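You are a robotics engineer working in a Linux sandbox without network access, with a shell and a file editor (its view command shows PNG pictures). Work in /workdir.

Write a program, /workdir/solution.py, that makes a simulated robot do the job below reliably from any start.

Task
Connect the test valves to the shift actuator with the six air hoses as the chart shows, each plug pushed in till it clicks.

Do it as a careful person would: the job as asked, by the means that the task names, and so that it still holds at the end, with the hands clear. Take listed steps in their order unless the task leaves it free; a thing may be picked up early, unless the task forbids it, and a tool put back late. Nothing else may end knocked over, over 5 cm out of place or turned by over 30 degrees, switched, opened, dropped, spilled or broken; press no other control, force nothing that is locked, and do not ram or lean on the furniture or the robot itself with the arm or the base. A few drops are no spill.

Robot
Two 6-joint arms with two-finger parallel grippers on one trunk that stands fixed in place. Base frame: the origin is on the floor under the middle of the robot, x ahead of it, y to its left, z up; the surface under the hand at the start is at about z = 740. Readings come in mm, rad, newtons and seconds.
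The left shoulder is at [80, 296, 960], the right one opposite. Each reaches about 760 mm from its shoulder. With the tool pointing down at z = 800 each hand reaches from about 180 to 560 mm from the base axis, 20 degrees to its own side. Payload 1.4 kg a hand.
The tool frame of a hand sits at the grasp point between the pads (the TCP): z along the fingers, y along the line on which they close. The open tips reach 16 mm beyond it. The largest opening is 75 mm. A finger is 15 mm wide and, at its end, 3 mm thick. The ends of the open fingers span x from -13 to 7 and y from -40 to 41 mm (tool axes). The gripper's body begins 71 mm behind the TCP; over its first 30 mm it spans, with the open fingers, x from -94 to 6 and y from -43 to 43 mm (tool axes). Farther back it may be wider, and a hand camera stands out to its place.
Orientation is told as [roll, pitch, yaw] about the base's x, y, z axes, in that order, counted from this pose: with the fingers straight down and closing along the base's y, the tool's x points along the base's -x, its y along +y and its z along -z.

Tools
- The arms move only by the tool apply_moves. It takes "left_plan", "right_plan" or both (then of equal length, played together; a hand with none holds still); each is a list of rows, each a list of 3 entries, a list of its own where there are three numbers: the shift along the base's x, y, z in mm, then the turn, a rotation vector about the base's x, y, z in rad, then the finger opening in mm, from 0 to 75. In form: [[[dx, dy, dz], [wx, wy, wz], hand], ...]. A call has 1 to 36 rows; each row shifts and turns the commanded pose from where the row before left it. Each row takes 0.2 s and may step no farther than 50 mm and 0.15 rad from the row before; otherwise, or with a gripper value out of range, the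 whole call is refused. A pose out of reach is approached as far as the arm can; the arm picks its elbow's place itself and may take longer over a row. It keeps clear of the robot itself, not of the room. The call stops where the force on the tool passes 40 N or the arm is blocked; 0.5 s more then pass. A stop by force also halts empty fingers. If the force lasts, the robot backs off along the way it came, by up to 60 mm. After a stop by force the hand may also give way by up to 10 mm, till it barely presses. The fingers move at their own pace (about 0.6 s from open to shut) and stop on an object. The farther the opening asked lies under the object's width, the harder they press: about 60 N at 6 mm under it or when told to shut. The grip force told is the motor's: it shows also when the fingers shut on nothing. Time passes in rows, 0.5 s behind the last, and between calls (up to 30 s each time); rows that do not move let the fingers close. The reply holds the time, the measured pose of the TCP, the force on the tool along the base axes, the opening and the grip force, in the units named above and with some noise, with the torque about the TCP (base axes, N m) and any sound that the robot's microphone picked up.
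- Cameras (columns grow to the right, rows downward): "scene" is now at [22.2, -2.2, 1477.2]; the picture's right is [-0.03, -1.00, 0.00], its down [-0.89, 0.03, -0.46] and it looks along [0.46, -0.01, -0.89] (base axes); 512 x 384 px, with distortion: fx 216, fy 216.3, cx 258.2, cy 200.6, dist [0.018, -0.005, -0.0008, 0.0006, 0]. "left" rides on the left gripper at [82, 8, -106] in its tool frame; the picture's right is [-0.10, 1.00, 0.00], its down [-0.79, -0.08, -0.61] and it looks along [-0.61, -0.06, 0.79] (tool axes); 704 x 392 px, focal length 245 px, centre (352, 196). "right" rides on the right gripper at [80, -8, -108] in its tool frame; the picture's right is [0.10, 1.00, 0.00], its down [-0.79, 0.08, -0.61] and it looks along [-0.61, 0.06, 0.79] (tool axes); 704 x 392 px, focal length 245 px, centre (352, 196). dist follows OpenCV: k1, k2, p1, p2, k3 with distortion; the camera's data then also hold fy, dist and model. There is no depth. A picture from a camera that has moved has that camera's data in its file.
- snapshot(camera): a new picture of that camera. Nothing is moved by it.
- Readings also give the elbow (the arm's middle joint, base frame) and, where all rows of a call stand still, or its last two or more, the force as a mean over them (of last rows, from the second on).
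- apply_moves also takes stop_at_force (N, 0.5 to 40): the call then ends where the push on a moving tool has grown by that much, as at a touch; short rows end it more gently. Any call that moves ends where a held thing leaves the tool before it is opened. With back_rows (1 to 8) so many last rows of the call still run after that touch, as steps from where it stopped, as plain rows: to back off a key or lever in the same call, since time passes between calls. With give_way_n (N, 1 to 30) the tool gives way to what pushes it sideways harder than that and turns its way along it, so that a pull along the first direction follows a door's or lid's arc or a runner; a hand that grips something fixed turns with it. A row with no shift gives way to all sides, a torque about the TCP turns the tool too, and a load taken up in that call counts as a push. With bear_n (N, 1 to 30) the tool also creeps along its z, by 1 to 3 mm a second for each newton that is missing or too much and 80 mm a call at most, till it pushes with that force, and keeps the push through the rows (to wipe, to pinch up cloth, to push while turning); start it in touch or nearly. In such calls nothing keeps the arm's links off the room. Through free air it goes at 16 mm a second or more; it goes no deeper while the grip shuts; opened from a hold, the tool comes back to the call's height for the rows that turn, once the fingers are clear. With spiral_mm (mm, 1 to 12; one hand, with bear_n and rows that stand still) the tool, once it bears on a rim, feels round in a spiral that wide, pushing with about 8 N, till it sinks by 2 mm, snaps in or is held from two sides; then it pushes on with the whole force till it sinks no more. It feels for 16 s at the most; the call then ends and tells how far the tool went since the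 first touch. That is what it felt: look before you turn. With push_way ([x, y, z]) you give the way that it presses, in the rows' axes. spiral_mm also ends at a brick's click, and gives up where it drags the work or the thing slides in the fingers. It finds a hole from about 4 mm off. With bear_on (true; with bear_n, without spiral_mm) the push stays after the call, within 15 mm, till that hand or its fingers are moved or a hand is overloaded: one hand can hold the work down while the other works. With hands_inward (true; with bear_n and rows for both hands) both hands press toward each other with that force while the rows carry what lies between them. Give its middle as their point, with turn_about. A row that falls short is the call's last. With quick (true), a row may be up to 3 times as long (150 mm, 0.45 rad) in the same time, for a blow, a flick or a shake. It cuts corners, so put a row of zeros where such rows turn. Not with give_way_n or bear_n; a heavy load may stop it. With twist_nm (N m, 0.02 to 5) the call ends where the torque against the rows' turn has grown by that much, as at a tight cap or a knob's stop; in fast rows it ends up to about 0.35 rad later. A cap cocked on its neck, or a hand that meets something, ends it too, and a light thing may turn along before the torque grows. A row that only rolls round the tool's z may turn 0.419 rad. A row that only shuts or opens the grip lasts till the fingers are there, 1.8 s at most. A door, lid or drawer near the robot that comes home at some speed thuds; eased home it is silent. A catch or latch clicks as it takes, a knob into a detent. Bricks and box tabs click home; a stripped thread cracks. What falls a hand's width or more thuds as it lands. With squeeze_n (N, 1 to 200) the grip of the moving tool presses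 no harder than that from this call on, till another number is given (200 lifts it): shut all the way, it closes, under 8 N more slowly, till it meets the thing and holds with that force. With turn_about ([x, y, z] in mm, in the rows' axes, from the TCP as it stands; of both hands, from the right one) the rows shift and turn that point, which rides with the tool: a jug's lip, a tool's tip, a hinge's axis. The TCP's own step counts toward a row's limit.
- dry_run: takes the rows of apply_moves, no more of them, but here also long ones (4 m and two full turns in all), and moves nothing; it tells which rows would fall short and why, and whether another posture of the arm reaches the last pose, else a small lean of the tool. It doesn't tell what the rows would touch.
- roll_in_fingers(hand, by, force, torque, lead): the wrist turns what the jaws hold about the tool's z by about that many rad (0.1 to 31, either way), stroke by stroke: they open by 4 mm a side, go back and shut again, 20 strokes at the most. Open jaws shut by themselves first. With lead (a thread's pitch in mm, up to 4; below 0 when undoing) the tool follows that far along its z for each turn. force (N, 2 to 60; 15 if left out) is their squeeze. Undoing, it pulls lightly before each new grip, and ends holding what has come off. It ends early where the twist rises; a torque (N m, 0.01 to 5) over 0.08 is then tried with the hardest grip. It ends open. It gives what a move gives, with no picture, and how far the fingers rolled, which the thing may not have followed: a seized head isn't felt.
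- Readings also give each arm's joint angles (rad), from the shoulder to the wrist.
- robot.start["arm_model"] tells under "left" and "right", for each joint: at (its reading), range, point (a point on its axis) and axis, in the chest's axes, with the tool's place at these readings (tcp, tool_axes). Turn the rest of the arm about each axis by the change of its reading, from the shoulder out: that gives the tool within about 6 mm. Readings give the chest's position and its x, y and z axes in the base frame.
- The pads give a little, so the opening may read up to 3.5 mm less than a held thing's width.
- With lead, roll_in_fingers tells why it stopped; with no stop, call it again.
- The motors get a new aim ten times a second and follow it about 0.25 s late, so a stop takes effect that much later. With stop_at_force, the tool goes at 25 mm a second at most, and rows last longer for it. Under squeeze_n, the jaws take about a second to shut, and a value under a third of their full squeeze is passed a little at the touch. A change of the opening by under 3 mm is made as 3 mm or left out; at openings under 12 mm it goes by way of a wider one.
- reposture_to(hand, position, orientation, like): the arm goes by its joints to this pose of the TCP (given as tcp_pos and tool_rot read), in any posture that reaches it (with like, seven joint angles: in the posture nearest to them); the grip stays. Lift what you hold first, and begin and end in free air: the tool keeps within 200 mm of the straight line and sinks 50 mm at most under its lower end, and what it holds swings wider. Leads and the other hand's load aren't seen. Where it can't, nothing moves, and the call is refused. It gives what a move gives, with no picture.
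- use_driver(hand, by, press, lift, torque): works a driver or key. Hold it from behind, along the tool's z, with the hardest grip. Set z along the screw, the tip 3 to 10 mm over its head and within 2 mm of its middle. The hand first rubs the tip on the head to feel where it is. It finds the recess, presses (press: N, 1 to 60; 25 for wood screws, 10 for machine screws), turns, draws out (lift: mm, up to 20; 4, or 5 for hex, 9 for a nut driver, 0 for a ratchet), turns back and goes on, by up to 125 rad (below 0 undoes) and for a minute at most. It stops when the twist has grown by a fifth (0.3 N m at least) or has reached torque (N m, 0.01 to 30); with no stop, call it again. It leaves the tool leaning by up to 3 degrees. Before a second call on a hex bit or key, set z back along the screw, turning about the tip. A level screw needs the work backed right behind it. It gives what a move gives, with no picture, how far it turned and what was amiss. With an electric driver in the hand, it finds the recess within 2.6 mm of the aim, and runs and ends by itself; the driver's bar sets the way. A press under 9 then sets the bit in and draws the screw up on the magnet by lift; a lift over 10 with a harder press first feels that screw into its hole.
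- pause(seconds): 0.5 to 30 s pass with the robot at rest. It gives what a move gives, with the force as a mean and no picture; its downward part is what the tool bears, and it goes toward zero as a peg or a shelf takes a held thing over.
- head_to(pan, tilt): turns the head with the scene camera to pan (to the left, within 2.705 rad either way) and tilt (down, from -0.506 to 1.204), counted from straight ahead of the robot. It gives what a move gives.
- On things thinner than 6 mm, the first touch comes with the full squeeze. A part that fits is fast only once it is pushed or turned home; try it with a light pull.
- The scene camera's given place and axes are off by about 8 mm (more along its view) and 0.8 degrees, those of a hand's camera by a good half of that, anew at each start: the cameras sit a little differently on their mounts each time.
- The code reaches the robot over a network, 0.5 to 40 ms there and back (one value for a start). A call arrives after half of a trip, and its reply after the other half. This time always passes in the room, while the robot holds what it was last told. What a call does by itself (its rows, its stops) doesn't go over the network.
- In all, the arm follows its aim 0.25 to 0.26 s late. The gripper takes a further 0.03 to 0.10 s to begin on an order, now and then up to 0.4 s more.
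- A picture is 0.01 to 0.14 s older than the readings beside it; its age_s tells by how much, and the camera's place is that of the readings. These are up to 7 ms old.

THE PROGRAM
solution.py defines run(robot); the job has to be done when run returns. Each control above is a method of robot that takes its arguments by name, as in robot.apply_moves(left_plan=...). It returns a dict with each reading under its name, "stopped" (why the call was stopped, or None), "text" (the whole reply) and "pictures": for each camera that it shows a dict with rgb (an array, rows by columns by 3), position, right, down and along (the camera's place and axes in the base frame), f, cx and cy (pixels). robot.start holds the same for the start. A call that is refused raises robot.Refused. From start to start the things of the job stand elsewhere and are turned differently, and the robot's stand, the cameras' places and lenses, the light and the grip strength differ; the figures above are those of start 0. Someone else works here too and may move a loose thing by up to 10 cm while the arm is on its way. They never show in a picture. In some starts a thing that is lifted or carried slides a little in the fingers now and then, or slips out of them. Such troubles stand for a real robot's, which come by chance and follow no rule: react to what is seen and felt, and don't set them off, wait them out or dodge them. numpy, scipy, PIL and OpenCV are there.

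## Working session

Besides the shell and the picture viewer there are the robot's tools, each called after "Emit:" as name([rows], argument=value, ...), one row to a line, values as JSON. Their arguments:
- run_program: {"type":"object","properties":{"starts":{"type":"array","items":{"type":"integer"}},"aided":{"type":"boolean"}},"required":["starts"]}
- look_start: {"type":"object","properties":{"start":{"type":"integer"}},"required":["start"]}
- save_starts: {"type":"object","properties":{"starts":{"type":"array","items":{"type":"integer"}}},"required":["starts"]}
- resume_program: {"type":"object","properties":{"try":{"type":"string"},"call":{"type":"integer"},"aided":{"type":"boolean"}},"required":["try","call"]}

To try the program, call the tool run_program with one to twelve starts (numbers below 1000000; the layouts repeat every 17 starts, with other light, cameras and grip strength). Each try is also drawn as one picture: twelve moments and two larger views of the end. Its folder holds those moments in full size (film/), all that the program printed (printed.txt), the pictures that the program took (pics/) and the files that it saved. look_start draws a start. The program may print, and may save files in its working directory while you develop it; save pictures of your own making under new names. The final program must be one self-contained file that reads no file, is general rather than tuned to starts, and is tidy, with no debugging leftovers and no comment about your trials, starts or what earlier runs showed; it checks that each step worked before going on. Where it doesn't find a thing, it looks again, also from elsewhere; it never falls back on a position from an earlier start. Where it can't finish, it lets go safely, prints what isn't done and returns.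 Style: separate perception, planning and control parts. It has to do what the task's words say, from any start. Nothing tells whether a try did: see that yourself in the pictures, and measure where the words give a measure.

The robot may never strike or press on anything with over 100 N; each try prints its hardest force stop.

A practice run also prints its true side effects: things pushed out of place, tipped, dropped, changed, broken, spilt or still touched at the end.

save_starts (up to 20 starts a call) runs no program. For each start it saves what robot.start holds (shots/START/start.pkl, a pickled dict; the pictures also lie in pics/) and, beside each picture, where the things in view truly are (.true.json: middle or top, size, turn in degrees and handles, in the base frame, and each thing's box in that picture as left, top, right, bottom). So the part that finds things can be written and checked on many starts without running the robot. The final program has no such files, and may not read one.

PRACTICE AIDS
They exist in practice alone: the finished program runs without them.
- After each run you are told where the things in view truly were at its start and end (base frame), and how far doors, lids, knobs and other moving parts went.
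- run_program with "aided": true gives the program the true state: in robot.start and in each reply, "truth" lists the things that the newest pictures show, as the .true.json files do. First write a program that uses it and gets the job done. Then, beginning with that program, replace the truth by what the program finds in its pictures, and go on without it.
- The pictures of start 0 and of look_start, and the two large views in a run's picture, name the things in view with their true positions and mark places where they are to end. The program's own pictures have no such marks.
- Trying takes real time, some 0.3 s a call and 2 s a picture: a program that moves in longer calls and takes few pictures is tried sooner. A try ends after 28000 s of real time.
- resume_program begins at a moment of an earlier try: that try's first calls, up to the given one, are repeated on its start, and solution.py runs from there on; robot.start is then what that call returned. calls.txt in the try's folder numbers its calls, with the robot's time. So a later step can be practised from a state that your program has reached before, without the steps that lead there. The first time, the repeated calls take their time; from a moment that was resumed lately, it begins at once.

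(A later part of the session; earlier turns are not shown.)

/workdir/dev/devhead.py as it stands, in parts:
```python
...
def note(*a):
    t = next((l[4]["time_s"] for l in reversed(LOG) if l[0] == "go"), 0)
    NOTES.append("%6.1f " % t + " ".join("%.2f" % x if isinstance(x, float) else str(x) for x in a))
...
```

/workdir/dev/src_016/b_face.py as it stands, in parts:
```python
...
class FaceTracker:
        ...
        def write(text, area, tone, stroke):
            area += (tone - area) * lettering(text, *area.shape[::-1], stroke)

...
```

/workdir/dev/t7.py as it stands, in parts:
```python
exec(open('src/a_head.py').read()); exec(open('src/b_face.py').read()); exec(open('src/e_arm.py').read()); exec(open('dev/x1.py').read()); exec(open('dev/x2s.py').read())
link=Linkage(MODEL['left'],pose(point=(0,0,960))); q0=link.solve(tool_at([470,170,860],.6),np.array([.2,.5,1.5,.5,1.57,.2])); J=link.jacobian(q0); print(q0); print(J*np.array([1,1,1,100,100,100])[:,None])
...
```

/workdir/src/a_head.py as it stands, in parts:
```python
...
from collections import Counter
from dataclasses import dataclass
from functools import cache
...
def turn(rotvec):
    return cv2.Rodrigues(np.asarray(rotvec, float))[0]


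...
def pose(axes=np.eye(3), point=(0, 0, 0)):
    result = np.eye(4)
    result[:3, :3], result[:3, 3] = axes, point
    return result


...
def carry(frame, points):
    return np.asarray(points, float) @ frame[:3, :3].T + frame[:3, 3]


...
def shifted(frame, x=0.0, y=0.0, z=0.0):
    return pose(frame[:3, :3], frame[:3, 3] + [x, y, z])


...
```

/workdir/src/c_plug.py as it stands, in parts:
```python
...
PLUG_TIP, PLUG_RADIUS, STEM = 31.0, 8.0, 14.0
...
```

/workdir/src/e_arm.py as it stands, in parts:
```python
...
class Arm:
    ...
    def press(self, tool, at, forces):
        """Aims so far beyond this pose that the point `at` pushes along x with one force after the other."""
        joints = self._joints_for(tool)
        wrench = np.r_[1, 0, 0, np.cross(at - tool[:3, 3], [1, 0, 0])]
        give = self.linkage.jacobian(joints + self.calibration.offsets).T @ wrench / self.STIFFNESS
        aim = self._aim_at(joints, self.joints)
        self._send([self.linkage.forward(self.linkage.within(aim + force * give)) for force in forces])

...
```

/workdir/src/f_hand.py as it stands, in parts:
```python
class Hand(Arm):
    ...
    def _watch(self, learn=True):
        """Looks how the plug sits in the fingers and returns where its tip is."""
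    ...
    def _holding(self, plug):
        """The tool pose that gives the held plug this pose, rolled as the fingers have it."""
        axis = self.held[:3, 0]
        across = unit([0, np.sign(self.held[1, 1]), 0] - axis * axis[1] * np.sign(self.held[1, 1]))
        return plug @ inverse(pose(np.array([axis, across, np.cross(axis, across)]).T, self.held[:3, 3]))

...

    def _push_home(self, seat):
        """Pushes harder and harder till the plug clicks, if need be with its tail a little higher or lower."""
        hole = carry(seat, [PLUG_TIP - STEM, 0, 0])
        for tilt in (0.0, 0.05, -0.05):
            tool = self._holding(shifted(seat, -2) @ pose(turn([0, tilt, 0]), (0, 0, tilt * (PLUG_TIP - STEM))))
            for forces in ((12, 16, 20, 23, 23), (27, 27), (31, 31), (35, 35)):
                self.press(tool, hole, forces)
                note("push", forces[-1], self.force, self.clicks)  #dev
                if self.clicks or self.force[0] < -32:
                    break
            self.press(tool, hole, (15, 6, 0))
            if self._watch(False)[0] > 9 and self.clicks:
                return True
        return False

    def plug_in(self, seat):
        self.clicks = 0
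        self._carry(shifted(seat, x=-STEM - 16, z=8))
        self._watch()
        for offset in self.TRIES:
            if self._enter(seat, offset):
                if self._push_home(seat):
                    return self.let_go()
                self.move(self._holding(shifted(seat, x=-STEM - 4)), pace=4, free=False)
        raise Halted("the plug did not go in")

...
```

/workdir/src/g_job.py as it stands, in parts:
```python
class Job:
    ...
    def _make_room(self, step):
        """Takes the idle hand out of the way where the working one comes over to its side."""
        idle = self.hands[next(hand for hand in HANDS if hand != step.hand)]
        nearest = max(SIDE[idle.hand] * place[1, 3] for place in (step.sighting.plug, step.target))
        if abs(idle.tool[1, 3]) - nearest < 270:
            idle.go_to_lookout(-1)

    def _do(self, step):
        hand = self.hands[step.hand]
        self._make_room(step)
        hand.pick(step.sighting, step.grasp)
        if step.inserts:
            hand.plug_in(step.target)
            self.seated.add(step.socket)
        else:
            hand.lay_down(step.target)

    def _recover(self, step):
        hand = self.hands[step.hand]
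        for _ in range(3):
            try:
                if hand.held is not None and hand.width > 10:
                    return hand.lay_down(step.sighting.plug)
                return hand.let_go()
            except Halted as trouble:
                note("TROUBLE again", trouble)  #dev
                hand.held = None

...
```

```bash
cd /workdir && cat src/c_plug.py
```

```text
# A plug's frame lies in the middle of its coloured body, with x toward the tip.
NOTHING, BRASS, PAINT = range(3)
PLUG_TIP, PLUG_RADIUS, STEM = 31.0, 8.0, 14.0
PLUG_PARTS = np.array([(17, 30, 2.5, BRASS), (11, 17, 7.8, BRASS), (-10.3, 11, 7.8, PAINT),
                       (-18, -10.3, 3.8, PAINT), (-45, -18, 2, PAINT)])


def plug_stuff(eye, points):
    """What of a plug is seen from `eye` toward the points, all in the plug's frame."""
    rays = (points - eye)[:, None]
    back, front, radius, stuff = PLUG_PARTS.T
    square = (rays[..., 1:] ** 2).sum(-1)
    nearest = -(rays[..., 1:] @ eye[1:]) / square
    depth = nearest ** 2 - (eye[1:] @ eye[1:] - radius ** 2) / square
    half = np.sqrt(np.maximum(depth, 0))
    ends = (np.array([back, front])[:, None] - eye[0]) / (rays[..., 0] + 1e-9)
    enter, leave = np.maximum(nearest - half, ends.min(0)), np.minimum(nearest + half, ends.max(0))
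    enter[enter >= leave] = np.inf
    return np.where(np.isfinite(enter.min(1)), stuff[enter.argmin(1)], NOTHING).astype(int)


PLUG_SIDES = np.array([(x, 2.5) for x in range(19, 29, 2)] + [(x, 7.9) for x in range(-9, 17, 2)]
                      + [(-14, 3.7), (-16, 3.7)])
PLUG_RIMS = np.array([(17, 8.0), (11, 8.0), (-10.4, 7.7)])
CLOSE_RIMS = np.array([(x, PLUG_RADIUS, side * angle) for side in (-1, 1) for x, arc in (
    (16.7, (0.45, 1.0, 4)), (10.5, (0.1, 1.25, 7)), (-10.0, (1.3, 2.6, 8))) for angle in np.linspace(*arc)])
PLUG_TOP = np.stack(np.broadcast_arrays(*np.meshgrid(np.arange(-9.0, 9), np.arange(-5.0, 6)), 6), -1)
PLUG_FLANKS = np.stack(np.broadcast_arrays(*np.meshgrid(np.arange(-18.0, 14), [-14, -12, 12, 14]), 4), -1)


def on_cylinders(eye, x, radius, angle, lengthwise=False):
    """Points on a plug's edges, `angle` round from the side that faces the eye, and directions across them."""
    sine, cosine = np.sin(angle + np.arctan2(eye[1], eye[2])), np.cos(angle + np.arctan2(eye[1], eye[2]))
    points = np.stack([x, radius * sine, radius * cosine], 1)
    along = np.where(np.reshape(lengthwise, (-1, 1)), [1, 0, 0], np.stack([0 * x, cosine, -sine], 1))
    normals = np.cross(along, points - eye)
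    return points, normals / np.linalg.norm(normals, axis=1, keepdims=True)


def plug_outline(eye):
    """Points on the edges that show from `eye`, their outward directions, and the stuff inside and outside."""
    away = max(np.hypot(eye[1], eye[2]), 9.0)
    edges = [(x, radius, angle, 0) for x, radius in PLUG_RIMS for angle in np.linspace(-np.pi, np.pi, 33)[1:]]
    edges += [(x, radius, side * np.arccos(radius / away), 1) for x, radius in PLUG_SIDES for side in (-1, 1)]
    x, radius, angle, lengthwise = np.array(edges).T
    points, normals = on_cylinders(eye, x, radius, angle, lengthwise)
    inner, close, outer, beyond = (plug_stuff(eye, points + k * normals) for k in (-1.2, -0.4, 0.4, 1.2))
    keep = (close != outer) & (close == inner) & (outer == beyond) & ~((x == 17) & (np.abs(angle) < 0.3))
    normals[inner < outer] *= -1
    return points[keep], normals[keep], np.maximum(inner, outer)[keep], np.minimum(inner, outer)[keep]


def strongest_edges(steps, slopes, weights=1.0):
    """For each row of slopes, taken between the steps, where the steepest one lies and how steep it is."""
    best = (slopes * weights)[:, 1:-1].argmax(1) + 1
    around = np.take_along_axis(slopes, best[:, None] + [-1, 0, 1], 1)
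    return steps[best + 1] + 0.5 * np.clip([peak_offset(*three) for three in around], -1, 1), np.maximum(around[:, 1], 0)


COLOURS = ("blue", "green", "red", "yellow", "white", "orange")
# Mixes of red, green and blue in which each stuff is brighter than what lies round it, also in the shade.
TINTS = {"blue": (-1, 0, 1), "green": (-0.5, 1, -0.5), "red": (1, -1, 0), "yellow": (0, 1, -1),
         "white": (0, 0, 1), "orange": (1, -1, 0), "brass": (1, 0, -1)}


def colour_maps(rgb):
    """For each colour and for brass, how much each pixel looks like it. Brass is duller than its neighbours."""
    hue, saturation, value = cv2.split(cv2.cvtColor(rgb / 255, cv2.COLOR_RGB2HSV))
    hue = (hue + 60) % 360 - 60
    pale = saturation < 0.25
    usual = float(np.median(np.r_[value[:len(value) // 2][pale[:len(value) // 2]], 1.0]))
    bare = (pale & (np.abs(value - usual) < 0.25 * usual)).astype(np.float32)
    table = (cv2.blur(bare * value, (71, 71)) + 0.05 * usual) / (cv2.blur(bare, (71, 71)) + 0.05)
    bright = (value - table) / np.minimum(0.35 * table, 1.02 - table)
    vivid = np.clip((saturation - 0.25) / 0.25, 0, 1) * np.clip((value - 0.1) / 0.1, 0, 1)
    shine = np.clip(bright - 0.5, 0, 1)
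    bands = {"red": (-15, 11), "orange": (14, 32 + 8 * shine), "brass": (32 + 8 * shine, 46 - 4 * shine),
             "yellow": (46 - 4 * shine, 64), "green": (66, 100), "blue": (200, 240)}
    maps = {name: vivid * np.clip(np.minimum(hue - low, high - hue) / 3 + 0.5, 0, 1)
            for name, (low, high) in bands.items()}
    return dict(maps, white=(1 - vivid) * np.clip(bright, 0, 1))


def behind_blocks(eye, points):
    """Whether the blocks stand on these points or between them and the eye."""
    bounds = (np.array([[-3, -275, -1], [140, 275, 86]]) - eye) / (points[..., None, :] - eye + 1e-9)
    return bounds.min(-2).max(-1) < np.minimum(bounds.max(-2).min(-1), 1)


TABLE_GRID = np.stack(np.broadcast_arrays(*np.meshgrid(np.arange(-350, 150, 3.0), np.arange(-600, 600, 3.0)),
                                          PLUG_RADIUS), -1)


@dataclass(eq=False)
class Sighting:
    colour: str
    plug: np.ndarray
    score: float = 1.0
    cover: float = 0.0


class PlugSight:
    """Finds plugs in one picture. `camera` is the camera's pose in the frame that the plugs are given in."""

    def __init__(self, picture, camera):
        self.picture, self.camera = picture, camera
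        self.rgb = picture.rgb.astype(np.float32)
        self.maps = colour_maps(self.rgb)

    def _outline(self, plug):
        """The outline's points, pixels, outward pixel steps for one mm, and the stuff inside and outside."""
        camera = inverse(plug) @ self.camera
        points, normals, inner, outer = plug_outline(camera[:3, 3])
        pixels = self.picture.pixels(points, camera)
        return points, pixels, self.picture.pixels(points + normals, camera) - pixels, inner, outer

    def _contrast(self, colour, inside, outside, inner, outer):
        """How well the colours at these pixels, a row for each point of the outline, match the plug's."""
        paint, brass = (sample(self.maps[name], inside) - sample(self.maps[name], outside) for name in (colour, "brass"))
        return np.where((inner == BRASS)[:, None], brass, np.where((outer == BRASS)[:, None], (paint - brass) / 2, paint))

    def slide(self, colour, plug, reach):
        """The best match of the outline within `reach` mm across the view: its score and the plug's pose."""
        _, pixels, out, inner, outer = self._outline(plug)
        depth = carry(inverse(self.camera), plug[:3, 3])[2]
        if depth < 40:
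            return -1.0, plug
        steps = np.arange(-reach, reach + 0.1, 1.5 if reach > 3 else 1.0)
        shifts = np.stack(np.meshgrid(steps, steps), -1).reshape(-1, 2)
        spots = pixels[:, None] + shifts * self.picture.focal / depth
        scores = self._contrast(colour, spots - 1.8 * out[:, None], spots + 1.8 * out[:, None], inner, outer).mean(0)
        return scores.max(), nudged(plug, np.r_[self.camera[:3, :2] @ shifts[scores.argmax()], 0, 0, 0])

    def _drawn_to(self, edges, across, noise, points, plug, expected, spread):
        """The pose that brings the points onto the edges. `spread` bounds its step from `expected`, in its axes."""
        def misfit(step):
            moved = self.picture.pixels(points, inverse(expected @ nudged(np.eye(4), step)) @ self.camera)
            return ((moved - edges) * across).sum(1) / noise

        step, _ = robust_fit(misfit, step_between(np.eye(4), inverse(expected) @ plug), spread, 1.5, np.zeros(6), 4)
        return expected @ nudged(np.eye(4), step)

    def on_table(self, colour, plug):
        """The score and pose of a plug that lies on the table about where `plug` shows."""
        eye = self.camera[:3, 3]
        ray = plug[:3, 3] - eye
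        plug = level = lying_at(eye + ray * (PLUG_RADIUS - eye[2]) / min(ray[2], -1.0), heading_of(plug))
        for search in (3.0, 2.0, 1.5):
            points, pixels, out, inner, outer = self._outline(plug)
            across = out / np.linalg.norm(out, axis=1, keepdims=True)
            steps = np.arange(-search - 1, search + 1.1, 0.5)
            spots = pixels[:, None] + steps[:, None] * across[:, None]
            shades = sample(self.rgb, spots)
            fitting = self._contrast(colour, spots - 1.5 * across[:, None], spots + 1.5 * across[:, None], inner, outer)
            offsets, slopes = strongest_edges(steps, np.linalg.norm(shades[:, 2:] - shades[:, :-2], axis=-1),
                                              0.3 + np.maximum(fitting[:, 1:-1], 0))
            plug = self._drawn_to(pixels + offsets[:, None] * across, across, (0.25 + 6 / (slopes + 0.1)) * search / 1.5,
                                  points, plug, level, [8, 8, 0.7, 0.001, 0.01, 0.3])
        return self.slide(colour, plug, 0)[0], plug

    def _rims(self, plug):
        """The points, pixels and outward directions of the rims that show from close behind."""
        camera = inverse(plug) @ self.camera
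        points, normals = on_cylinders(camera[:3, 3], *CLOSE_RIMS.T)
        normals *= np.sign((normals * points)[:, 1:].sum(1, keepdims=True))
        pixels = self.picture.pixels(points, camera)
        out = self.picture.pixels(points + normals, camera) - pixels
        return points, pixels, out / np.linalg.norm(out, axis=1, keepdims=True)

    def close_up(self, colour, expected, reach):
        """The score and pose of a plug between the fingers, within `reach` pixels of where it is expected.
        The view from behind tells little of its tilt and its place along its axis, so these are kept."""
        brass, paint = (np.maximum(self.rgb @ np.float32(TINTS[name]), 0) for name in ("brass", colour))

        def tint(spots):
            return np.where(CLOSE_RIMS[:, :1] > 15, sample(brass, spots), sample(paint, spots))

        _, pixels, out = self._rims(expected)
        shifts = np.stack(np.meshgrid(*(np.arange(-r, r + 1.0) for r in reach)), -1).reshape(-1, 2)
        inside, outside = (tint((pixels + k * out)[:, None] + shifts) for k in (-1.5, 1.5))
        scores = np.clip((inside - outside) / (inside + outside + 20) / 0.4, -1, 1).mean(0)
        shift = shifts[scores.argmax()] / self.picture.focal * carry(inverse(self.camera), expected[:3, 3])[2]
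        plug = nudged(expected, np.r_[self.camera[:3, :2] @ shift, 0, 0, 0])
        for search in (2.0, 1.5):
            points, pixels, out = self._rims(plug)
            steps = np.arange(-search - 1, search + 1.1, 0.5)
            tints = tint(pixels[:, None] + steps[:, None] * out[:, None])
            offsets, slopes = strongest_edges(steps, tints[:, :-2] - tints[:, 2:])
            plug = self._drawn_to(pixels + offsets[:, None] * out, out, 0.25 + 3 / (slopes + 0.1),
                                  points, plug, expected, [0.1, 4, 4, 0.001, 0.005, 0.02])
        return scores.max(), plug

    def cover(self, colour, plug):
        """How much of this plug lies under hoses of other colours, which show on it and beside it."""
        on, beside = (self.picture.pixels(carry(plug, points), self.camera) for points in (PLUG_TOP, PLUG_FLANKS))
        return max(min(sample(self.maps[other], on).mean(), 2 * sample(self.maps[other], beside).mean())
                   for other in COLOURS if other != colour)

    def find_lying(self, colour, near=None):
        """The plugs of this colour that show whole on the table, or on the part of it near a point."""
        blobs = cv2.blur(sample(self.maps[colour], self.picture.pixels(TABLE_GRID, self.camera)), (5, 5))
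        blobs[behind_blocks(self.camera[:3, 3], TABLE_GRID)] = 0
        if near is not None:
            blobs[np.linalg.norm(TABLE_GRID - near, axis=-1) > 130] = 0
        found = []
        for _ in range(8):
            _, strength, _, (u, v) = cv2.minMaxLoc(blobs)
            if strength < 0.42:
                break
            cv2.circle(blobs, (u, v), 6, 0, -1)
            trials = [self.slide(colour, lying_at(TABLE_GRID[v, u], heading), 7.5)
                      for heading in np.linspace(-np.pi, np.pi, 24, endpoint=False)]
            score, plug = max(trials, key=lambda trial: trial[0])
            if score > 0.25:
                score, plug = self.on_table(colour, plug)
                if score > 0.35 and self.picture.holds(self._outline(plug)[1]).all():
                    found.append(Sighting(colour, plug, score, self.cover(colour, plug)))
        return distinct(found)


def lying_at(point, heading):
    return pose(turn([0, 0, heading]), [point[0], point[1], PLUG_RADIUS])


def heading_of(plug):
    return np.arctan2(plug[1, 0], plug[0, 0])


def apart(one, other):
    return np.linalg.norm(one[:3, 3] - other[:3, 3])


def distinct(sightings):
    """The best sighting of each plug, the clearest first."""
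    kept = []
    for sighting in sorted(sightings, key=lambda sighting: -sighting.score):
        if all(apart(sighting.plug, other.plug) > (20 if sighting.colour == other.colour else 12) for other in kept):
            kept.append(sighting)
    return kept
```

```bash
cd /workdir && cat src/b_face.py && cat dev/devhead.py dev/build.py dev/steps.py dev/base.py
```

```text
# ======================================================================================
# Perception
# ======================================================================================

class Picture:
    """A camera picture with the pose of its camera (x right, y down, z along the view)."""

    def __init__(self, data):
        self.rgb = np.ascontiguousarray(data["rgb"][..., :3])
        self.gray = cv2.cvtColor(self.rgb, cv2.COLOR_RGB2GRAY).astype(np.float32)
        self.focal = np.array([data["f"], data.get("fy", data["f"])])
        self.centre = np.array([data["cx"], data["cy"]]) - 0.5
        self.radial = np.array(data.get("dist", (0, 0)), float)[:2]
        axes = np.array([data["right"], data["down"], data["along"]], float).T
        self.camera = pose(Rotation.from_matrix(axes).as_matrix(), data["position"])

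    def pixels(self, points, camera=None):
        """Where points show; those behind the camera land far outside the picture."""
        local = carry(inverse(self.camera if camera is None else camera), points)
        flat = local[..., :2] / np.maximum(local[..., 2:], 1e-3)
        if self.radial.any():
            square = np.minimum((flat ** 2).sum(-1, keepdims=True), 3.0)
            flat = flat * (1 + self.radial[0] * square + self.radial[1] * square ** 2)
        return flat * self.focal + self.centre

    def rays(self, pixels):
        """Directions of view in the camera's axes, for a lens without distortion."""
        flat = (np.asarray(pixels, float) - self.centre) / self.focal
        return np.concatenate([flat, np.ones_like(flat[..., :1])], -1)

    def holds(self, pixels, margin=0):
        height, width = self.gray.shape
        return ((pixels > margin) & (pixels < [width - 1 - margin, height - 1 - margin])).all(-1)


def sample(image, pixels, outside=0.0):
    at = np.clip(pixels, -1e4, 1e4).astype(np.float32)
    return cv2.remap(image, at[..., 0], at[..., 1], cv2.INTER_LINEAR, borderValue=(outside,) * 4)


def lettering(text, width, height, stroke):
    """The text as an ink map that just fills width by height pixels."""
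    sheet = np.zeros((200, 120 * len(text) + 100), np.uint8)
    cv2.putText(sheet, text, (30, 150), cv2.FONT_HERSHEY_SIMPLEX, 4, 255, stroke, cv2.LINE_AA)
    x, y, w, h = cv2.boundingRect(sheet)
    return cv2.resize(sheet[y:y + h, x:x + w], (width, height), interpolation=cv2.INTER_AREA) / np.float32(255)


def peak_offset(before, at, after):
    return 0.5 * (before - after) / min(before - 2 * at + after, -1e-9)


@dataclass
class FaceFix:
    """A camera's pose in the rig's frame, as found from the socket faces."""
    camera: np.ndarray
    information: np.ndarray
    marks: int
    score: float


class FaceTracker:
    """Finds a hand camera's pose from the holes and the lettering on the two socket faces."""

    SCALE, LEFT, TOP = 2.0, 320.0, 92.0
    WORDS = (("TEST", 203.2, 162.3, 13.0, 24.7), ("VALVES", 157.6, 96.8, 13.0, 24.7),
             ("SPLIT", -44.3, -95.6, 12.6, 25.8), ("GEAR", -124.2, -175.7, 12.6, 25.8),
             ("RANGE", -204.6, -255.4, 14.0, 24.4))

    def __init__(self):
        self.sockets = [*VALVES.values(), *PORTS.values()]
        self.drawing = cv2.GaussianBlur(self._draw(), (0, 0), 1.0)
        self.marks = [(y, SOCKET_Z, 7, 7) for y in self.sockets] + [(y, 60.5, 7, 8.5) for y in self.sockets]
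        self.marks += [(y, 19, 11, 7) for y in (193, 172, 148, 128, 107, -57, -83, -137, -163, -217, -243)]

    def _draw(self):
        fine = 4 * self.SCALE
        sheet = np.full((int(110 * fine), int(640 * fine)), 110, np.float32)

        def box(left, right, low, high):
            return sheet[round((self.TOP - high) * fine):round((self.TOP - low) * fine),
                         round((self.LEFT - left) * fine):round((self.LEFT - right) * fine)]

        def write(text, area, tone, stroke):
            area += (tone - area) * lettering(text, *area.shape[::-1], stroke)

        box(292, -292, 4, 11)[:] = box(-33, -267, 11, 70)[:] = 25
        box(274, 26, 11, 70)[:] = 150
        for middle in (-70, -150, -230):
            box(middle + 37, middle - 37, 11, 70)[:] = 80
        for y, name in zip(self.sockets, "123456ABABAB"):
            cv2.circle(sheet, (round((self.LEFT - y) * fine), round((self.TOP - SOCKET_Z) * fine)),
                       round(3.4 * fine), 25, -1)
            half = 3.0 if name == "1" else 4.2
            write(name, box(y + half, y - half, 52.4, 68.0), 30 if y > 0 else 200, 26)
        for text, *area in self.WORDS:
            write(text, box(*area), 40 if area[0] > 0 else 190, 18)
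        return cv2.resize(sheet, None, fx=0.25, fy=0.25, interpolation=cv2.INTER_AREA)

    def _to_picture(self, picture, camera, scale, border=0):
        """Homography from the pixels of a flat view of the faces to those of the picture."""
        lens = np.diag([*picture.focal, 1.0])
        lens[:2, 2] = picture.centre
        plane = np.array([[0, 0, 0], [-1 / scale, 0, self.LEFT + border - 0.5 / scale],
                          [0, -1 / scale, self.TOP + border - 0.5 / scale]])
        plane[:, 2] -= camera[:3, 3]
        return lens @ camera[:3, :3].T @ plane

    def _flat_view(self, picture, camera, scale, border=0):
        size = (int((640 + 2 * border) * scale), int((110 + 2 * border) * scale))
        return cv2.warpPerspective(picture.gray, self._to_picture(picture, camera, scale, border), size,
                                   flags=cv2.INTER_LINEAR | cv2.WARP_INVERSE_MAP, borderValue=-1e4)

    def _in_sight(self, camera, y):
        sight = np.array([0, y, SOCKET_Z]) - camera[:3, 3]
        return sight[0] > 0.3 * np.linalg.norm(sight) and sight @ camera[:3, 2] > 30

    def _guesses(self, picture, camera, reach, count):
        """Poses that each bring one socket's whole column onto a likely match, with that socket's y."""
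        view = self._flat_view(picture, camera, 1.0, reach)
        view[view < 0] = 100
        drawing = cv2.resize(self.drawing, None, fx=1 / self.SCALE, fy=1 / self.SCALE, interpolation=cv2.INTER_AREA)
        found = []
        for y in filter(lambda y: self._in_sight(camera, y), self.sockets):
            column, row = int(self.LEFT - y - 16), int(self.TOP - 68)
            scores = cv2.matchTemplate(view[row:row + 56 + 2 * reach, column:column + 32 + 2 * reach],
                                       drawing[row:row + 56, column:column + 32], cv2.TM_CCOEFF_NORMED)
            for _ in range(2):
                _, score, _, (u, v) = cv2.minMaxLoc(scores)
                cv2.circle(scores, (u, v), 12, -1, -1)
                wanted = np.array([0, y, SOCKET_Z]) - camera[:3, 3]
                seen = wanted - [0, u - reach, v - reach]
                found.append((score, y, nudged(camera, np.r_[0, 0, 0, np.cross(unit(seen), unit(wanted))])))
        return [(guess, y) for _, y, guess in sorted(found, key=lambda f: -f[0])[:count]]

    def _match(self, picture, camera, search, near, within):
        """The marks that show within `search` mm of their places: points, pixels and scores."""
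        view = self._flat_view(picture, camera, self.SCALE)
        to_picture = self._to_picture(picture, camera, self.SCALE)
        pad = int(search * self.SCALE)
        points, pixels, scores = [], [], []
        for y, z, half_width, half_height in self.marks:
            u0, u1, v0, v1 = (round(c * self.SCALE) for c in (self.LEFT - y - half_width, self.LEFT - y + half_width,
                                                              self.TOP - z - half_height, self.TOP - z + half_height))
            window = view[v0 - pad:v1 + pad, u0 - pad:u1 + pad]
            if abs(y - near) > within or not self._in_sight(camera, y) or window.min() < 0:
                continue
            match = cv2.matchTemplate(window, self.drawing[v0:v1, u0:u1], cv2.TM_CCOEFF_NORMED)
            _, score, _, (u, v) = cv2.minMaxLoc(match)
            if score > 0.6 and 0 < u < 2 * pad and 0 < v < 2 * pad:
                spot = to_picture @ [(u0 + u1 - 1) / 2 + u - pad + peak_offset(*match[v, u - 1:u + 2]),
                                     (v0 + v1 - 1) / 2 + v - pad + peak_offset(*match[v - 1:v + 2, u]), 1]
                points.append((0, y, z))
                pixels.append(spot[:2] / spot[2])
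                scores.append(score)
        return np.array(points, float), np.array(pixels), np.array(scores)

    def _grow(self, picture, expected, spread, camera, near):
        """Fits the pose to the marks round one socket, then to more and more of them."""
        for search, within in ((5, 50), (5, 100), (4, 200), (3, 700), (2, 700)):
            points, pixels, scores = self._match(picture, camera, search, near, within)
            if len(points) < 2:
                continue
            noise = (0.15 + 1.2 * (1 - scores))[:, None] * (search / 2)
            step, information = robust_fit(
                lambda s: ((picture.pixels(points, nudged(expected, s)) - pixels) / noise).ravel(),
                step_between(expected, camera), spread, 2.0, centre=np.zeros(6))
            camera = nudged(expected, step)
        if len(points) < 5:
            return None
        good = np.linalg.norm(picture.pixels(points, camera) - pixels, axis=1) < 1.0
        return FaceFix(camera, information, int(good.sum()), float((scores[good] ** 3).sum()))

    def locate(self, picture, expected, settled):
        """The camera's pose in the rig's frame or None; `settled` tells that `expected` is good to a few mm."""
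        spread = np.repeat([4.0, 0.015] if settled else [12.0, 0.06], 3)
        guesses = self._guesses(picture, expected, *((12, 3) if settled else (50, 8)))
        fixes = [self._grow(picture, expected, spread, guess, y) for guess, y in guesses]
        best = max(filter(None, fixes), key=lambda fix: fix.score, default=None)
        return best if best and best.marks >= (6 if settled else 14) else None


FINGER_END = np.array([10.0, 38.5, 14.5])


def nominal_mount(hand):
    """The hand camera's pose in the tool frame, as built."""
    place = np.array([80.0, 8.0 * SIDE[hand], -108.0])
    along, right = unit(-place), unit([-0.1 * SIDE[hand], 1, 0])
    return pose(np.array([right, np.cross(along, right), along]).T, place)


def find_mount(hand, pictures):
    """The hand camera's pose in the tool frame, from the wide open fingers, which stay dark in all pictures."""
    zoom, top, left = 4, 105, 235
    brightest = np.max([picture.gray for picture in pictures], 0)[top:top + 115, left:left + 234]
    brightest = cv2.resize(brightest, None, fx=zoom, fy=zoom, interpolation=cv2.INTER_CUBIC)
    dark = np.percentile(brightest, 4)
    blobs, _ = ndimage.label(brightest < dark + 0.4 * (np.median(brightest[:30 * zoom]) - dark))
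    ends = []
    for roots in np.array_split(blobs[-1], 2):
        if not roots.any():
            return None
        rows, columns = np.nonzero(blobs == np.bincount(roots[roots > 0]).argmax())
        end = rows < rows.min() + 2.5 * zoom
        ends.append((np.array([columns[end].mean(), rows[end].mean()]) + 0.5) / zoom - 0.5 + [left, top])
    mount, points = nominal_mount(hand), FINGER_END * [[1, -1, 1], [1, 1, 1]]

    def misfit(shift):
        return (pictures[0].pixels(points, nudged(mount, np.r_[shift, 0, 0, 0])) - ends).ravel()

    shift, _ = robust_fit(misfit, np.zeros(3), [20] * 3, 100)
    if np.abs(misfit(shift)).max() > 2.5 or np.linalg.norm(shift) > 25:
        return None
    return nudged(mount, np.r_[shift, 0, 0, 0])

import pickle as _pickle, time as _time
np.set_printoptions(suppress=True, linewidth=220, precision=1)
LOG = []
NOTES = []
DEG = np.array([1, 1, 1, 57.3, 57.3, 57.3])
def note(*a):
    t = next((l[4]["time_s"] for l in reversed(LOG) if l[0] == "go"), 0)
    NOTES.append("%6.1f " % t + " ".join("%.2f" % x if isinstance(x, float) else str(x) for x in a))
def dump(robot):
    open("notes.txt", "w").write("\n".join(NOTES) + "\n")
    import dataclasses
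    out = []
    for l in LOG:
        l = [dataclasses.asdict(x) if dataclasses.is_dataclass(x) else x for x in l]
        if l[0] == "snap":
            l[2] = dict(l[2], pictures={k: dict(p, rgb=cv2.imencode(".png", np.ascontiguousarray(p["rgb"]))[1]) for k, p in l[2]["pictures"].items()})
        out.append(l)
    _pickle.dump((robot.start, out), open("log.pkl", "wb"))
def extra(text):
    return [l for l in text.split("\n") if not l.startswith(("left", "right", "chest", "head", "time", "stops so"))]
def true_plugs(truth,col): return [pose(turn([0,0,np.radians(t['yaw']+90)])@turn([0,np.radians(90-t['tilt']),0]),np.array(t['centre'])-[515,0,740])@pose(point=(-10,0,0)) for t in truth or () if t['name']==col+' hose plug']
import sys,glob,re
# build.py final | dev [extra files]
mode=sys.argv[1]; parts=[open(f).read() for f in sorted(glob.glob('/workdir/src/*.py'))]
if mode=='dev': parts.insert(1,open('/workdir/dev/devhead.py').read()); parts+=[open(f).read() for f in sys.argv[2:]]
s=''.join(parts)
if mode=='final': s=''.join(l for l in s.splitlines(True) if not l.rstrip().endswith('#dev'))
open('/workdir/solution.py','w').write(s); compile(s,'solution.py','exec'); print(len(s.splitlines()),'lines')
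# top-down views (both hand cameras) at each planning cycle: steps.py RUN [first] [count] [out]
exec(open('/workdir/dev/base.py').read())
run=sys.argv[1]; st,log=read_log(run); ims=[]; a0=int(sys.argv[2]) if len(sys.argv)>2 else 0; n=int(sys.argv[3]) if len(sys.argv)>3 else 18
S=1.9; X,Y=np.meshgrid(np.arange(10,-335,-S),np.arange(475,-475,-S),indexing='ij'); G=np.stack([X,Y,X*0+6],-1)
pair=None; px=lambda P:(int((475-P[1,3])/S),int((10-P[0,3])/S))
def view(pair,l):
    v=[sample(pic_of(k).rgb[...,::-1].copy(),pic_of(k).pixels(G,k[6])) for k in pair]; im=np.where((Y>0)[...,None],*v).copy()
    if l: cv2.circle(im,px(l[3]),15,(255,0,255),1); cv2.drawMarker(im,px(l[5]),(255,0,255),0,9)
    cv2.putText(im,f'{len(ims)} '+(f'{l[1][0]} {l[2]} {l[4]}' if l else 'end'),(4,175),0,.5,(0,255,255),1); ims.append(im)
for a,b in zip(log,log[1:]):
    if a[0]==b[0]=='snap' and a[1]!=b[1] and pair is None: pair=(a,b)
    if b[0]=='step' and pair: view(pair,b); pair=None
if pair: view(pair,None)
tile(ims[a0:a0+n],3,sys.argv[4] if len(sys.argv)>4 else 'v/m.png',False)
import pickle,json,time,glob,sys,os
for _f in sorted(glob.glob('/workdir/src/*.py')): exec(open(_f).read())
exec(open('/workdir/dev/devhead.py').read())
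RIG0=pose(point=(515,0,740))
def load(f):
    j=json.load(open(f[:-4]+'.json')); j['rgb']=cv2.imread(f)[...,::-1]; return Picture(j)
def draw(pic,px,col=(255,0,255),r=30,s=6,c=None,im=None):
    c=np.round(px.mean(0) if c is None else c).astype(int)
    if im is None: im=cv2.resize(cv2.getRectSubPix(pic.rgb[...,::-1].copy(),(2*r+1,2*r+1),(float(c[0]),float(c[1]))),None,fx=s,fy=s,interpolation=cv2.INTER_CUBIC)
    for p in px: cv2.circle(im,tuple(int(v) for v in np.round((p-c+r+.5)*s-.5)),1,col,-1)
    return im
def tile(ims,cols,out,flip=True):
    ims=[i[::-1,::-1] if flip else i for i in ims]
    while len(ims)%cols: ims.append(ims[0]*0)
    cv2.imwrite(out,np.vstack([np.hstack(ims[i:i+cols]) for i in range(0,len(ims),cols)]))

def read_log(run):
    st,log=pickle.load(open(f'/workdir/runs/{run}/log.pkl','rb')); return st,log
def pic_of(l):
    p=list(l[2]['pictures'].values())[0]; return Picture(dict(p,rgb=cv2.imdecode(p['rgb'],1)))
```

```bash
cd /workdir && ls runs | tail -8 && sed -n 1,45p runs/019_start0/notes.txt | cut -c1-230 && cat dev/t34.py
```

```text
016_start4
016_start6
016_start9
017_start0
018_start0
019_start0
019_start5
019_start9
   4.3 look 5 (33, array([ 9.1,  2.8, -0.2,  1.9, -1.2, -0.9]))
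   7.1 look 8 (34, array([-2.5, -4.9,  1.2, -0.5,  0.2, -0.3]))
   9.7 look 11 (25, array([ 2.6,  4.8, -0.2,  1.2,  0.2,  0.1]))
   9.7 look 12 (25, array([-0. , -0. ,  0.1,  0.1,  0. ,  0.1]))
  15.0 look 17 (34, array([-12.7,  -1.9,  -5.7,   1.1,  -6. ,   2.2]))
  17.6 look 20 (34, array([-2.6,  0.5, -1.5,  0.1, -0. ,  0.2]))
  20.2 look 23 (27, array([ 1.5, -1.1, -1.9, -1. , -0. , -0.2]))
  20.2 look 24 (27, array([ 0. ,  0.1,  0. ,  0. , -0. , -0. ]))
  23.4 look 27 (25, array([-1.5,  1. ,  1.9, -0.3, -0.6, -0. ]))
  23.4 look 28 (30, array([-0.8,  1. ,  1.5,  0.4, -0.2,  0.2]))
  23.4 loose 0 [('red', [-3, 343], 13, 0.79, 0.03), ('orange', [-192, -299], 35, 0.78, 0.0), ('green', [-96, -107], -3, 0.77, 0.0), ('green', [-94, -27], -5, 0.77, 0.0), ('blue', [-57, 140], -3, 0.76, 0.01), ('orange', [-145, -364
  23.4 plan 6.18 Wl Yr Yl~-126 Gr Bl Br~165 Wr~5 Gl Br Yl Wr Rr Rl Ol Or
  23.4 STEP left white [-88.3  85.2] 90.00 [-17.  90.] (0.55, 0, False)
  30.4 look 32 (18, array([ 1.7,  0.5, -0.8,  0.3,  0.4,  0.2]))
  30.4 hover 0.97 cover 0.00 [-0.5  0.5  0.1 -0.   0.1 -0.2] [ 0.7 -0.1 -0.  -0.1  0.4  0.6]
  33.4 look 35 (16, array([-1.1, -1.2,  0.2, -0.1,  0.2, -0.4]))
  33.4 near 0.93 [ 0.  -0.1  0.6 -0.1  0.2 -0.1] [ 0.7 -0.2  0.6 -0.2  0.6  0.4] tool [-2.8 -4.7 -1.3 -0.7  0.7 -0.4]
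  35.5 down [ 0.3 -1.1  0.1  0.2  0.1 -0.2]
  36.9 width 14.70
  39.6 look 41 (25, array([-0.2, -0.9,  0. ,  0.1,  0. ,  0.1]))
  39.6 held 0.84 tip [-18.   89.9  47. ] axis [ 0.4 -0.4] grip [-9.9  0.7 13.1] [ 0.  -0.3  0.2  0.   0.4  0.4] F [-3.4  1.1  1. ] 14.70 0
  42.0 approach [ 2.2 -0.9 -0.1] [-2.   5.6 -8.1 -1.2 -3.8 -0.6]
  42.0 look 44 (23, array([ 0.4, -0.2,  0.6, -0. ,  0.2,  0.1]))
  42.0 held 0.89 tip [-6.3 91.  42. ] axis [-0.3 -0.2] grip [-9.9  0.7 13.1] [ 0.7  0.1  0.1  0.2  0.2 -0.3] F [-4.6  2.   0.7] 14.70 0
  44.3 touch (0, 0) [0.2 0.6 0.5] [ 2.5 90.  39.6]
  45.6 look 47 (23, array([-2.6, -0.1, -0.2, -0. ,  0.5, -0.5]))
  45.6 held 0.93 tip [ 8.5 90.  40.1] axis [-0.3 -0.3] grip [-9.9  0.6 13.1] [ 0.5  0.1  0.2  0.2  0.3 -0.3] F [-13.3   1.6   1.4] 14.70 0
  47.9 TROUBLE stopped in row 5 (left hand): the arm was blocked; the commanded pose is now the measured one
  50.1 TROUBLE again stopped in row 8 (left hand): the held thing left the tool; the commanded pose is now the measured one
  56.0 look 55 (26, array([ 0.8,  1.3, -0.7, -0.1, -0.9,  0.5]))
  56.0 look 56 (28, array([ 0.1, -0.6,  1.3,  0.1, -0.4, -0.1]))
  56.0 loose 0 [('red', [-18, 422], 15, 0.82, 0.03), ('red', [-3, 343], 13, 0.82, 0.02), ('green', [-94, -27], -6, 0.81, 0.0), ('white', [-63, 9], 19, 0.78, 0.0), ('green', [-96, -107], -2, 0.76, 0.0), ('blue', [-49, 220], -2, 0.7
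  56.0 plan 7.68 Ol~-279 Bl Wl Yr Yl~-126 Gr Br~165 Wr~5 Gl Br Yl Wr Rr Rl Ol Or
  56.0 STEP right orange [-191.6 -299.1] None [-215.  -292.5] (0.55, 0, False)
  62.9 look 60 (15, array([ 0.9,  0.4,  0.1, -0.1,  0.5, -0. ]))
  62.9 hover 0.95 cover 0.00 [-1.7 -1.1 -0.3 -0.1  0.2  0.7] None
  65.8 look 63 (10, array([ 1.9, -0.1, -0.4,  0.3,  0.4, -0.2]))
  65.8 near 1.00 [ 0.2 -0.2  0.5 -0.2  0.3 -0.1] None tool [-3.1 -0.9 -6.5 -0.2  1.4 -0. ]
  68.0 down [ 0.4 -0.1  2.9  0.  -0.  -0.3]
  69.4 width 14.70
  80.7 look 75 (26, array([-0.5,  0.8,  0.6, -0.1, -0.7,  0. ]))
  80.7 look 76 (28, array([-1.1,  0.3, -0.4,  0.1, -0.2,  0.1]))
  80.7 loose 0 [('red', [-18, 422], 14, 0.83, 0.03), ('green', [-94, -26], -6, 0.8, 0.0), ('green', [-96, -107], -3, 0.79, 0.0), ('blue', [-50, 220], -2, 0.76, 0.01), ('red', [-3, 343], 13, 0.76, 0.02), ('blue', [-56, 141], -2, 0.
  80.7 plan 6.55 Yr Wl Bl Yl~-126 Wr~5 Gr Br~165 Gl Br Yl Wr Rr Rl Ol Or
  80.7 STEP right yellow [ -72.4 -226.3] -211.00 [ -17. -211.] (0.55, 0, False)
exec(open('/workdir/dev/base.py').read())
for run in sys.argv[1:]:
    st,log=read_log(run); n=0
    for l in log:
        if l[0]=='go' and (l[4]['stopped'] or 'snap' in l[4]['text']):
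            r=l[4]; h=l[1]; rd=pose(Rotation.from_euler("xyz", r[h+"_tool_rot"]).as_matrix()@TOOL_DOWN, r[h+"_tcp_pos"]); n+=1
            if n<14: print(run[4:],r['time_s'],h,'snap' in r['text'],str(r['stopped'])[:75],r[h+'_ft_force'],step_between(rd,l[2])*DEG)
```

```bash
cd /workdir && python - <<'E'
import re
s=open('src/f_hand.py').read()
a=s.index('    def _push_home'); b=s.index('    def plug_in')
s=s[:a]+'''    def _push_home(self, seat):
        """Pushes till the plug clicks, if need be with its tail a little higher or lower."""
        hole = carry(seat, [PLUG_TIP - STEM, 0, 0])
        for tilt in (0.0, 0.05, -0.05):
            tool = self._holding(shifted(seat, -2) @ pose(turn([0, tilt, 0]), (0, 0, tilt * (PLUG_TIP - STEM))))
            with suppress(Halted):
                self.press(tool, hole, (12, 16, 19, 21, 21))
                note("push", 21, self.force, self.clicks)  #dev
                if not self.clicks:
                    self.press(tool, hole, (25, 28, 28))
                    note("push", 28, self.force, self.clicks)  #dev
                self.press(tool, hole, (15, 6, 0))
            note("pushed", tilt, self.force, self.clicks)  #dev
            depth = self._watch(False)[0]
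            if self.clicks:
                return True
        return False

'''+s[b:]
open('src/f_hand.py','w').write(s)
s=open('src/a_head.py').read()
s=s.replace('from dataclasses','from contextlib import suppress\nfrom dataclasses')
open('src/a_head.py','w').write(s)
s=open('src/g_job.py').read()
s=s.replace("if hand.held is not None and hand.width > 10:","if hand.held is not None and hand.width > 10 and not hand.clicks:")
s=s.replace("        self._make_room(step)\n","        self._make_room(step)\n        hand.clicks = 0\n")
open('src/g_job.py','w').write(s)
E
python dev/build.py dev
```

```text
1305 lines
```

Emit:
run_program(starts=[0,5,9], aided=true)

```text
start 0: the program ran to its end; ended at 738 s after 382 calls; force stops 0; side effects: none; picture: runs/020_start0/film.png
truly, at the start (base frame, mm): blue air hose middle [344.0, 191.0, 743.0]; blue hose plug middle [475.0, 220.0, 748.0], turned -95.0 degrees; blue hose plug middle [468.0, 140.0, 748.0], turned -95.0 degrees; green air hose middle [303.0, -62.0, 744.0]; green hose plug middle [430.0, -28.0, 748.0], turned -95.0 degrees; green hose plug middle [429.0, -108.0, 748.0], turned -92.0 degrees; red air hose middle [388.0, 360.0, 743.0]; red hose plug middle [506.0, 423.0, 748.0], turned -79.0 degrees; red hose plug middle [521.0, 344.0, 748.0], turned -79.0 degrees; yellow air hose middle [332.0, -168.0, 743.0]; yellow hose plug middle [464.0, -149.0, 748.0], turned -99.0 degrees; yellow hose plug middle [451.0, -228.0, 748.0], turned -99.0 degrees; white air hose middle [327.0, 12.0, 744.0]; white hose plug middle [435.0, 89.0, 748.0], turned -71.0 degrees; white hose plug middle [460.0, 12.0, 748.0], turned -77.0 degrees; orange air hose middle [251.0, -400.0, 743.0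]
truly, at the end (base frame, mm): blue air hose middle [344.0, 297.0, 751.0]; blue hose plug middle [508.0, 250.0, 780.0], turned -90.0 degrees; blue hose plug middle [296.0, 168.0, 748.0], turned -166.0 degrees; green air hose middle [371.0, -141.0, 764.0]; green hose plug middle [391.0, -67.0, 748.0], turned 180.0 degrees; green hose plug middle [508.0, -131.0, 780.0], turned -90.0 degrees; red air hose middle [297.0, 289.0, 747.0]; red hose plug middle [304.0, 414.0, 749.0], turned -31.0 degrees; red hose plug middle [303.0, 331.0, 748.0], turned -87.0 degrees; yellow air hose middle [363.0, -191.0, 750.0]; yellow hose plug middle [465.0, -149.0, 748.0], turned -98.0 degrees; yellow hose plug middle [508.0, -211.0, 780.0], turned -90.0 degrees; white air hose middle [350.0, -179.0, 762.0]; white hose plug middle [347.0, -185.0, 748.0], turned 114.0 degrees; white hose plug middle [506.0, -249.0, 780.0], turned -92.0 degrees; orange air hose middle [184.0, -314.0, 738.0]
4 seated {(90.0, 'right'): 1}

start 5: the program ran to its end; ended at 976 s after 536 calls; force stops 1, the hardest at 40 N; side effects: none; picture: runs/020_start5/film.png
truly, at the start (base frame, mm): blue air hose middle [285.0, 169.0, 744.0]; blue hose plug middle [411.0, 215.0, 748.0], turned -87.0 degrees; blue hose plug middle [414.0, 137.0, 748.0], turned -91.0 degrees; green air hose middle [321.0, -82.0, 743.0]; green hose plug middle [446.0, -33.0, 748.0], turned -86.0 degrees; green hose plug middle [451.0, -113.0, 748.0], turned -86.0 degrees; red air hose middle [361.0, 373.0, 743.0]; red hose plug middle [494.0, 358.0, 748.0], turned -114.0 degrees; red hose plug middle [461.0, 285.0, 748.0], turned -114.0 degrees; yellow air hose middle [301.0, -200.0, 743.0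]; yellow hose plug middle [427.0, -155.0, 748.0], turned -87.0 degrees; yellow hose plug middle [430.0, -235.0, 748.0], turned -87.0 degrees; white air hose middle [287.0, 75.0, 744.0]; white hose plug middle [420.0, 87.0, 748.0], turned -99.0 degrees; white hose plug middle [404.0, 9.0, 748.0], turned -101.0 degrees; orange air hose middle [308.0, -355.0, 743.0]
truly, at the end (base frame, mm): blue air hose middle [414.0, 100.0, 761.0]; blue hose plug middle [505.0, 250.0, 780.0], turned -89.0 degrees; blue hose plug middle [321.0, 44.0, 749.0], turned -41.0 degrees; green air hose middle [431.0, 31.0, 762.0]; green hose plug middle [508.0, 210.0, 780.0], turned -89.0 degrees; green hose plug middle [508.0, -131.0, 780.0], turned -90.0 degrees; red air hose middle [314.0, 256.0, 758.0]; red hose plug middle [302.0, 359.0, 748.0], turned -120.0 degrees; red hose plug middle [240.0, 202.0, 748.0], turned 3.0 degrees; yellow air hose middle [423.0, -42.0, 759.0]; yellow hose plug middle [508.0, 129.0, 780.0], turned -89.0 degrees; yellow hose plug middle [508.0, -211.0, 780.0], turned -90.0 degrees; white air hose middle [428.0, -67.0, 765.0]; white hose plug middle [508.0, 90.0, 780.0], turned -90.0 degrees; white hose plug middle [508.0, -249.0, 780.0], turned -90.0 degrees; orange air hose middle [308.0, -355.0, 743.0]
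7 seated {(-51.0, 'left'): 2, (130.0, 'left'): 2, (-169.0, 'right'): 1, (50.0, 'right'): 2}

start 9: the program ran to its end; ended at 636 s after 325 calls; force stops 0; side effects: none; picture: runs/020_start9/film.png
truly, at the start (base frame, mm): blue air hose middle [343.0, 183.0, 743.0]; blue hose plug middle [469.0, 228.0, 748.0], turned -88.0 degrees; blue hose plug middle [472.0, 148.0, 748.0], turned -88.0 degrees; green air hose middle [341.0, -52.0, 743.0]; green hose plug middle [473.0, -30.0, 748.0], turned -98.0 degrees; green hose plug middle [462.0, -109.0, 748.0], turned -98.0 degrees; red air hose middle [266.0, 193.0, 744.0]; red hose plug middle [377.0, 267.0, 748.0], turned -73.0 degrees; red hose plug middle [399.0, 191.0, 748.0], turned -73.0 degrees; yellow air hose middle [256.0, -230.0, 743.0]; yellow hose plug middle [354.0, -140.0, 748.0], turned -65.0 degrees; yellow hose plug middle [389.0, -212.0, 748.0], turned -65.0 degrees; white air hose middle [277.0, 69.0, 743.0]; white hose plug middle [410.0, 82.0, 748.0], turned -102.0 degrees; white hose plug middle [393.0, 3.0, 748.0], turned -102.0 degrees; orange air hose middle [332.0, -340.0, 743.0]
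truly, at the end (base frame, mm): blue air hose middle [320.0, 216.0, 757.0]; blue hose plug middle [508.0, 250.0, 780.0], turned -90.0 degrees; blue hose plug middle [325.0, 92.0, 748.0], turned -128.0 degrees; green air hose middle [426.0, 43.0, 760.0]; green hose plug middle [508.0, 210.0, 780.0], turned -91.0 degrees; green hose plug middle [508.0, -131.0, 780.0], turned -90.0 degrees; red air hose middle [183.0, 364.0, 737.0]; red hose plug middle [309.0, 388.0, 748.0], turned -90.0 degrees; red hose plug middle [307.0, 302.0, 748.0], turned -112.0 degrees; yellow air hose middle [346.0, -250.0, 750.0]; yellow hose plug middle [301.0, -113.0, 748.0], turned -12.0 degrees; yellow hose plug middle [508.0, -211.0, 780.0], turned -90.0 degrees; white air hose middle [349.0, 137.0, 750.0]; white hose plug middle [508.0, 90.0, 780.0], turned -90.0 degrees; white hose plug middle [277.0, 3.0, 748.0], turned 173.0 degrees; orange air hose middle [194.0, -383.0, 740.0]
5 seated {(210.0, 'right'): 2, (-249.0, 'left'): 1}
```

```bash
cd /workdir && grep -h "plan\|STEP\|TROUBLE" runs/020_start0/notes.txt | cut -c1-170; python dev/steps.py 020_start0 0 21
```

```text
  24.9 plan 16.17 Gr Yr Gl~-46 Wl Bl Wr~-110 Br Or~-384 Ol~-299 Rr~337 Rr Rl Yl Wr Gl Ol Or
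  24.9 STEP right green [ -95.8 -107.1] -131.00 [ -17. -131.] (0.55, 0, False)
  60.3 plan 17.17 Yr Bl Br~165 Gl~-46 Wl Wr~-110 Br Or~-384 Ol~-299 Rr~336 Rr Rl Yl Wr Gl Ol Or
  60.3 STEP right yellow [ -72.5 -226.3] -211.00 [ -17. -211.] (0.55, 0, False)
  97.0 plan 4.07 Gl~-46 Wl Bl Yl~-126 Wr Br Yl Gl Rr Rl Ol Or
  97.0 STEP right green [-93.3 -25.4] None [-215.   -59.5] (0.55, 0, False)
 126.7 plan 18.10 Wl~94 Wl Bl Wr~5 Br~165 Br Or~-384 Ol~-299 Rr~336 Rl~421 Gl~69 Gl Yl Wr Rr Rl Ol Or
 126.7 STEP right white [-88.4  84.9] None [-215.    80.5] (0.55, 0, False)
 135.5 TROUBLE a pose is out of reach
 143.0 plan 16.94 Or~-384 Wl Bl Wr~5 Br~165 Br Ol~-299 Rr~336 Rl~421 Gl~69 Gl Yl Wr Rr Rl Ol Or
 143.0 STEP right orange [-144.6 -363.9] None [-215.  -370.5] (0.55, 0, False)
 172.3 plan 19.34 Bl~226 Wl Bl Wr~5 Br~165 Br Ol~-282 Rr~337 Rl~422 Or~-367 Gl~69 Gl Yl Wr Rr Rl Ol Or
 172.3 STEP left blue [-49.7 220.3] None [-215.   212.5] (0.3, 0, False)
 199.9 plan 15.57 Bl Br~165 Wl Wr~5 Br Ol~-282 Rr~337 Rl~422 Or~-367 Gl~69 Yl Gl Wr Rr Rl Ol Or
 199.9 STEP left blue [-213.   218.7] 250.00 [-17. 250.] (0.55, 0, False)
 245.2 plan 15.51 Ol~-282 Wl Wr~5 Br~165 Br Rr~337 Rl~422 Or~-367 Gl~69 Yl Gl Wr Rr Rl Ol Or
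 245.2 STEP right orange [-193.  -292.4] None [-215.  -295.5] (0.3, 0, False)
 273.2 plan 23.14 Wr~0 Wl Br~165 Br Rr~336 Rl~421 Ol~-290 Or~-375 Ol Gl~69 Yl Gl Wr Or Rr Rl
 273.2 STEP left white [-61.8   8.8] None [-215.    13.5] (0.55, 0, False)
 304.6 plan 16.80 Wr~-13 Wl Br Rr~336 Rl~421 Ol~-290 Or~-375 Gl~69 Yl Gl Wr Rr Rl Ol Or
 304.6 STEP left white [-198.8   31.6] None [-215.     0.5] (0.3, 0, False)
 332.6 plan 20.81 Wr Wl~-109 Br Rr~336 Rl~421 Or~-436 Ol Gl~9 Gl Rr Rl Yl Wl Or
 332.6 STEP right white [-193.6   26. ] -249.00 [ -17. -249.] (0.3, 0, False)
 468.4 plan 20.80 Br~165 Wl~-164 Br Rr~337 Rl~422 Or~-382 Gl~69 Gl Rr Rl Yl Wl Ol Or
 468.4 STEP left blue [-60.2 136.5] None [-215.   178.5] (0.55, 0, False)
 501.8 plan 24.93 Br~165 Wl~-164 Br Rr~337 Rl~422 Gl~-46 Rr Rl Or~-381 Wl Yl Gl Ol Or
 501.8 STEP left blue [-216.4  174.2] None [-215.   178.5] (0.55, 0, False)
 532.1 plan 21.82 Ol~-290 Wl~-164 Br Or~-375 Rr~337 Rl~422 Gl~69 Gl Rr Rl Yl Wl Ol Or
 532.1 STEP right orange [-214.4 -295.5] None [-215.  -303.5] (0.3, 0, False)
 559.2 plan 19.88 Or~-387 Wl~-164 Br Rr~336 Rl~421 Gl~69 Gl Rr Rl Yl Wl Ol Or
 559.2 STEP right orange [-215.  -376.9] None [-215.  -373.5] (0.3, 0, False)
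 588.0 plan 18.22 Rr~337 Wl~-164 Br Rl~422 Gl~69 Gl Rr Rl Yl Wl Ol Or
 588.0 STEP left red [ -2.8 342.8] None [-215.   350.5] (0.55, 0, False)
 619.8 plan 19.57 Rr~332 Rl~472 Wl~-164 Br Gl~69 Gl Rr Rl Yl Wl Ol Or
 619.8 STEP left red [-217.2  336.7] None [-215.   345.5] (0.3, 0.25, False)
 649.3 plan 20.24 Rl~435 Wl~-164 Gl~-46 Rr Rl Br Wl Yl Gl Ol Or
 649.3 STEP left red [-33.9 417.5] None [-215.   421.5] (0.3, 0, False)
 677.3 plan 20.43 Rl~419 Wl~-164 Gl~-46 Rr Rl Br Wl Yl Gl Ol Or
 677.3 STEP left red [-210.5  418.9] None [-215.   405.5] (0.3, 0, False)
 704.0 plan 19.13 Wl~-164 Gl~-46 Rr Rl Br Wl Yl Gl Ol Or
 704.0 STEP right white [-105.3   56.7] None [-215.  -177.5] (0.55, 0, False)
```

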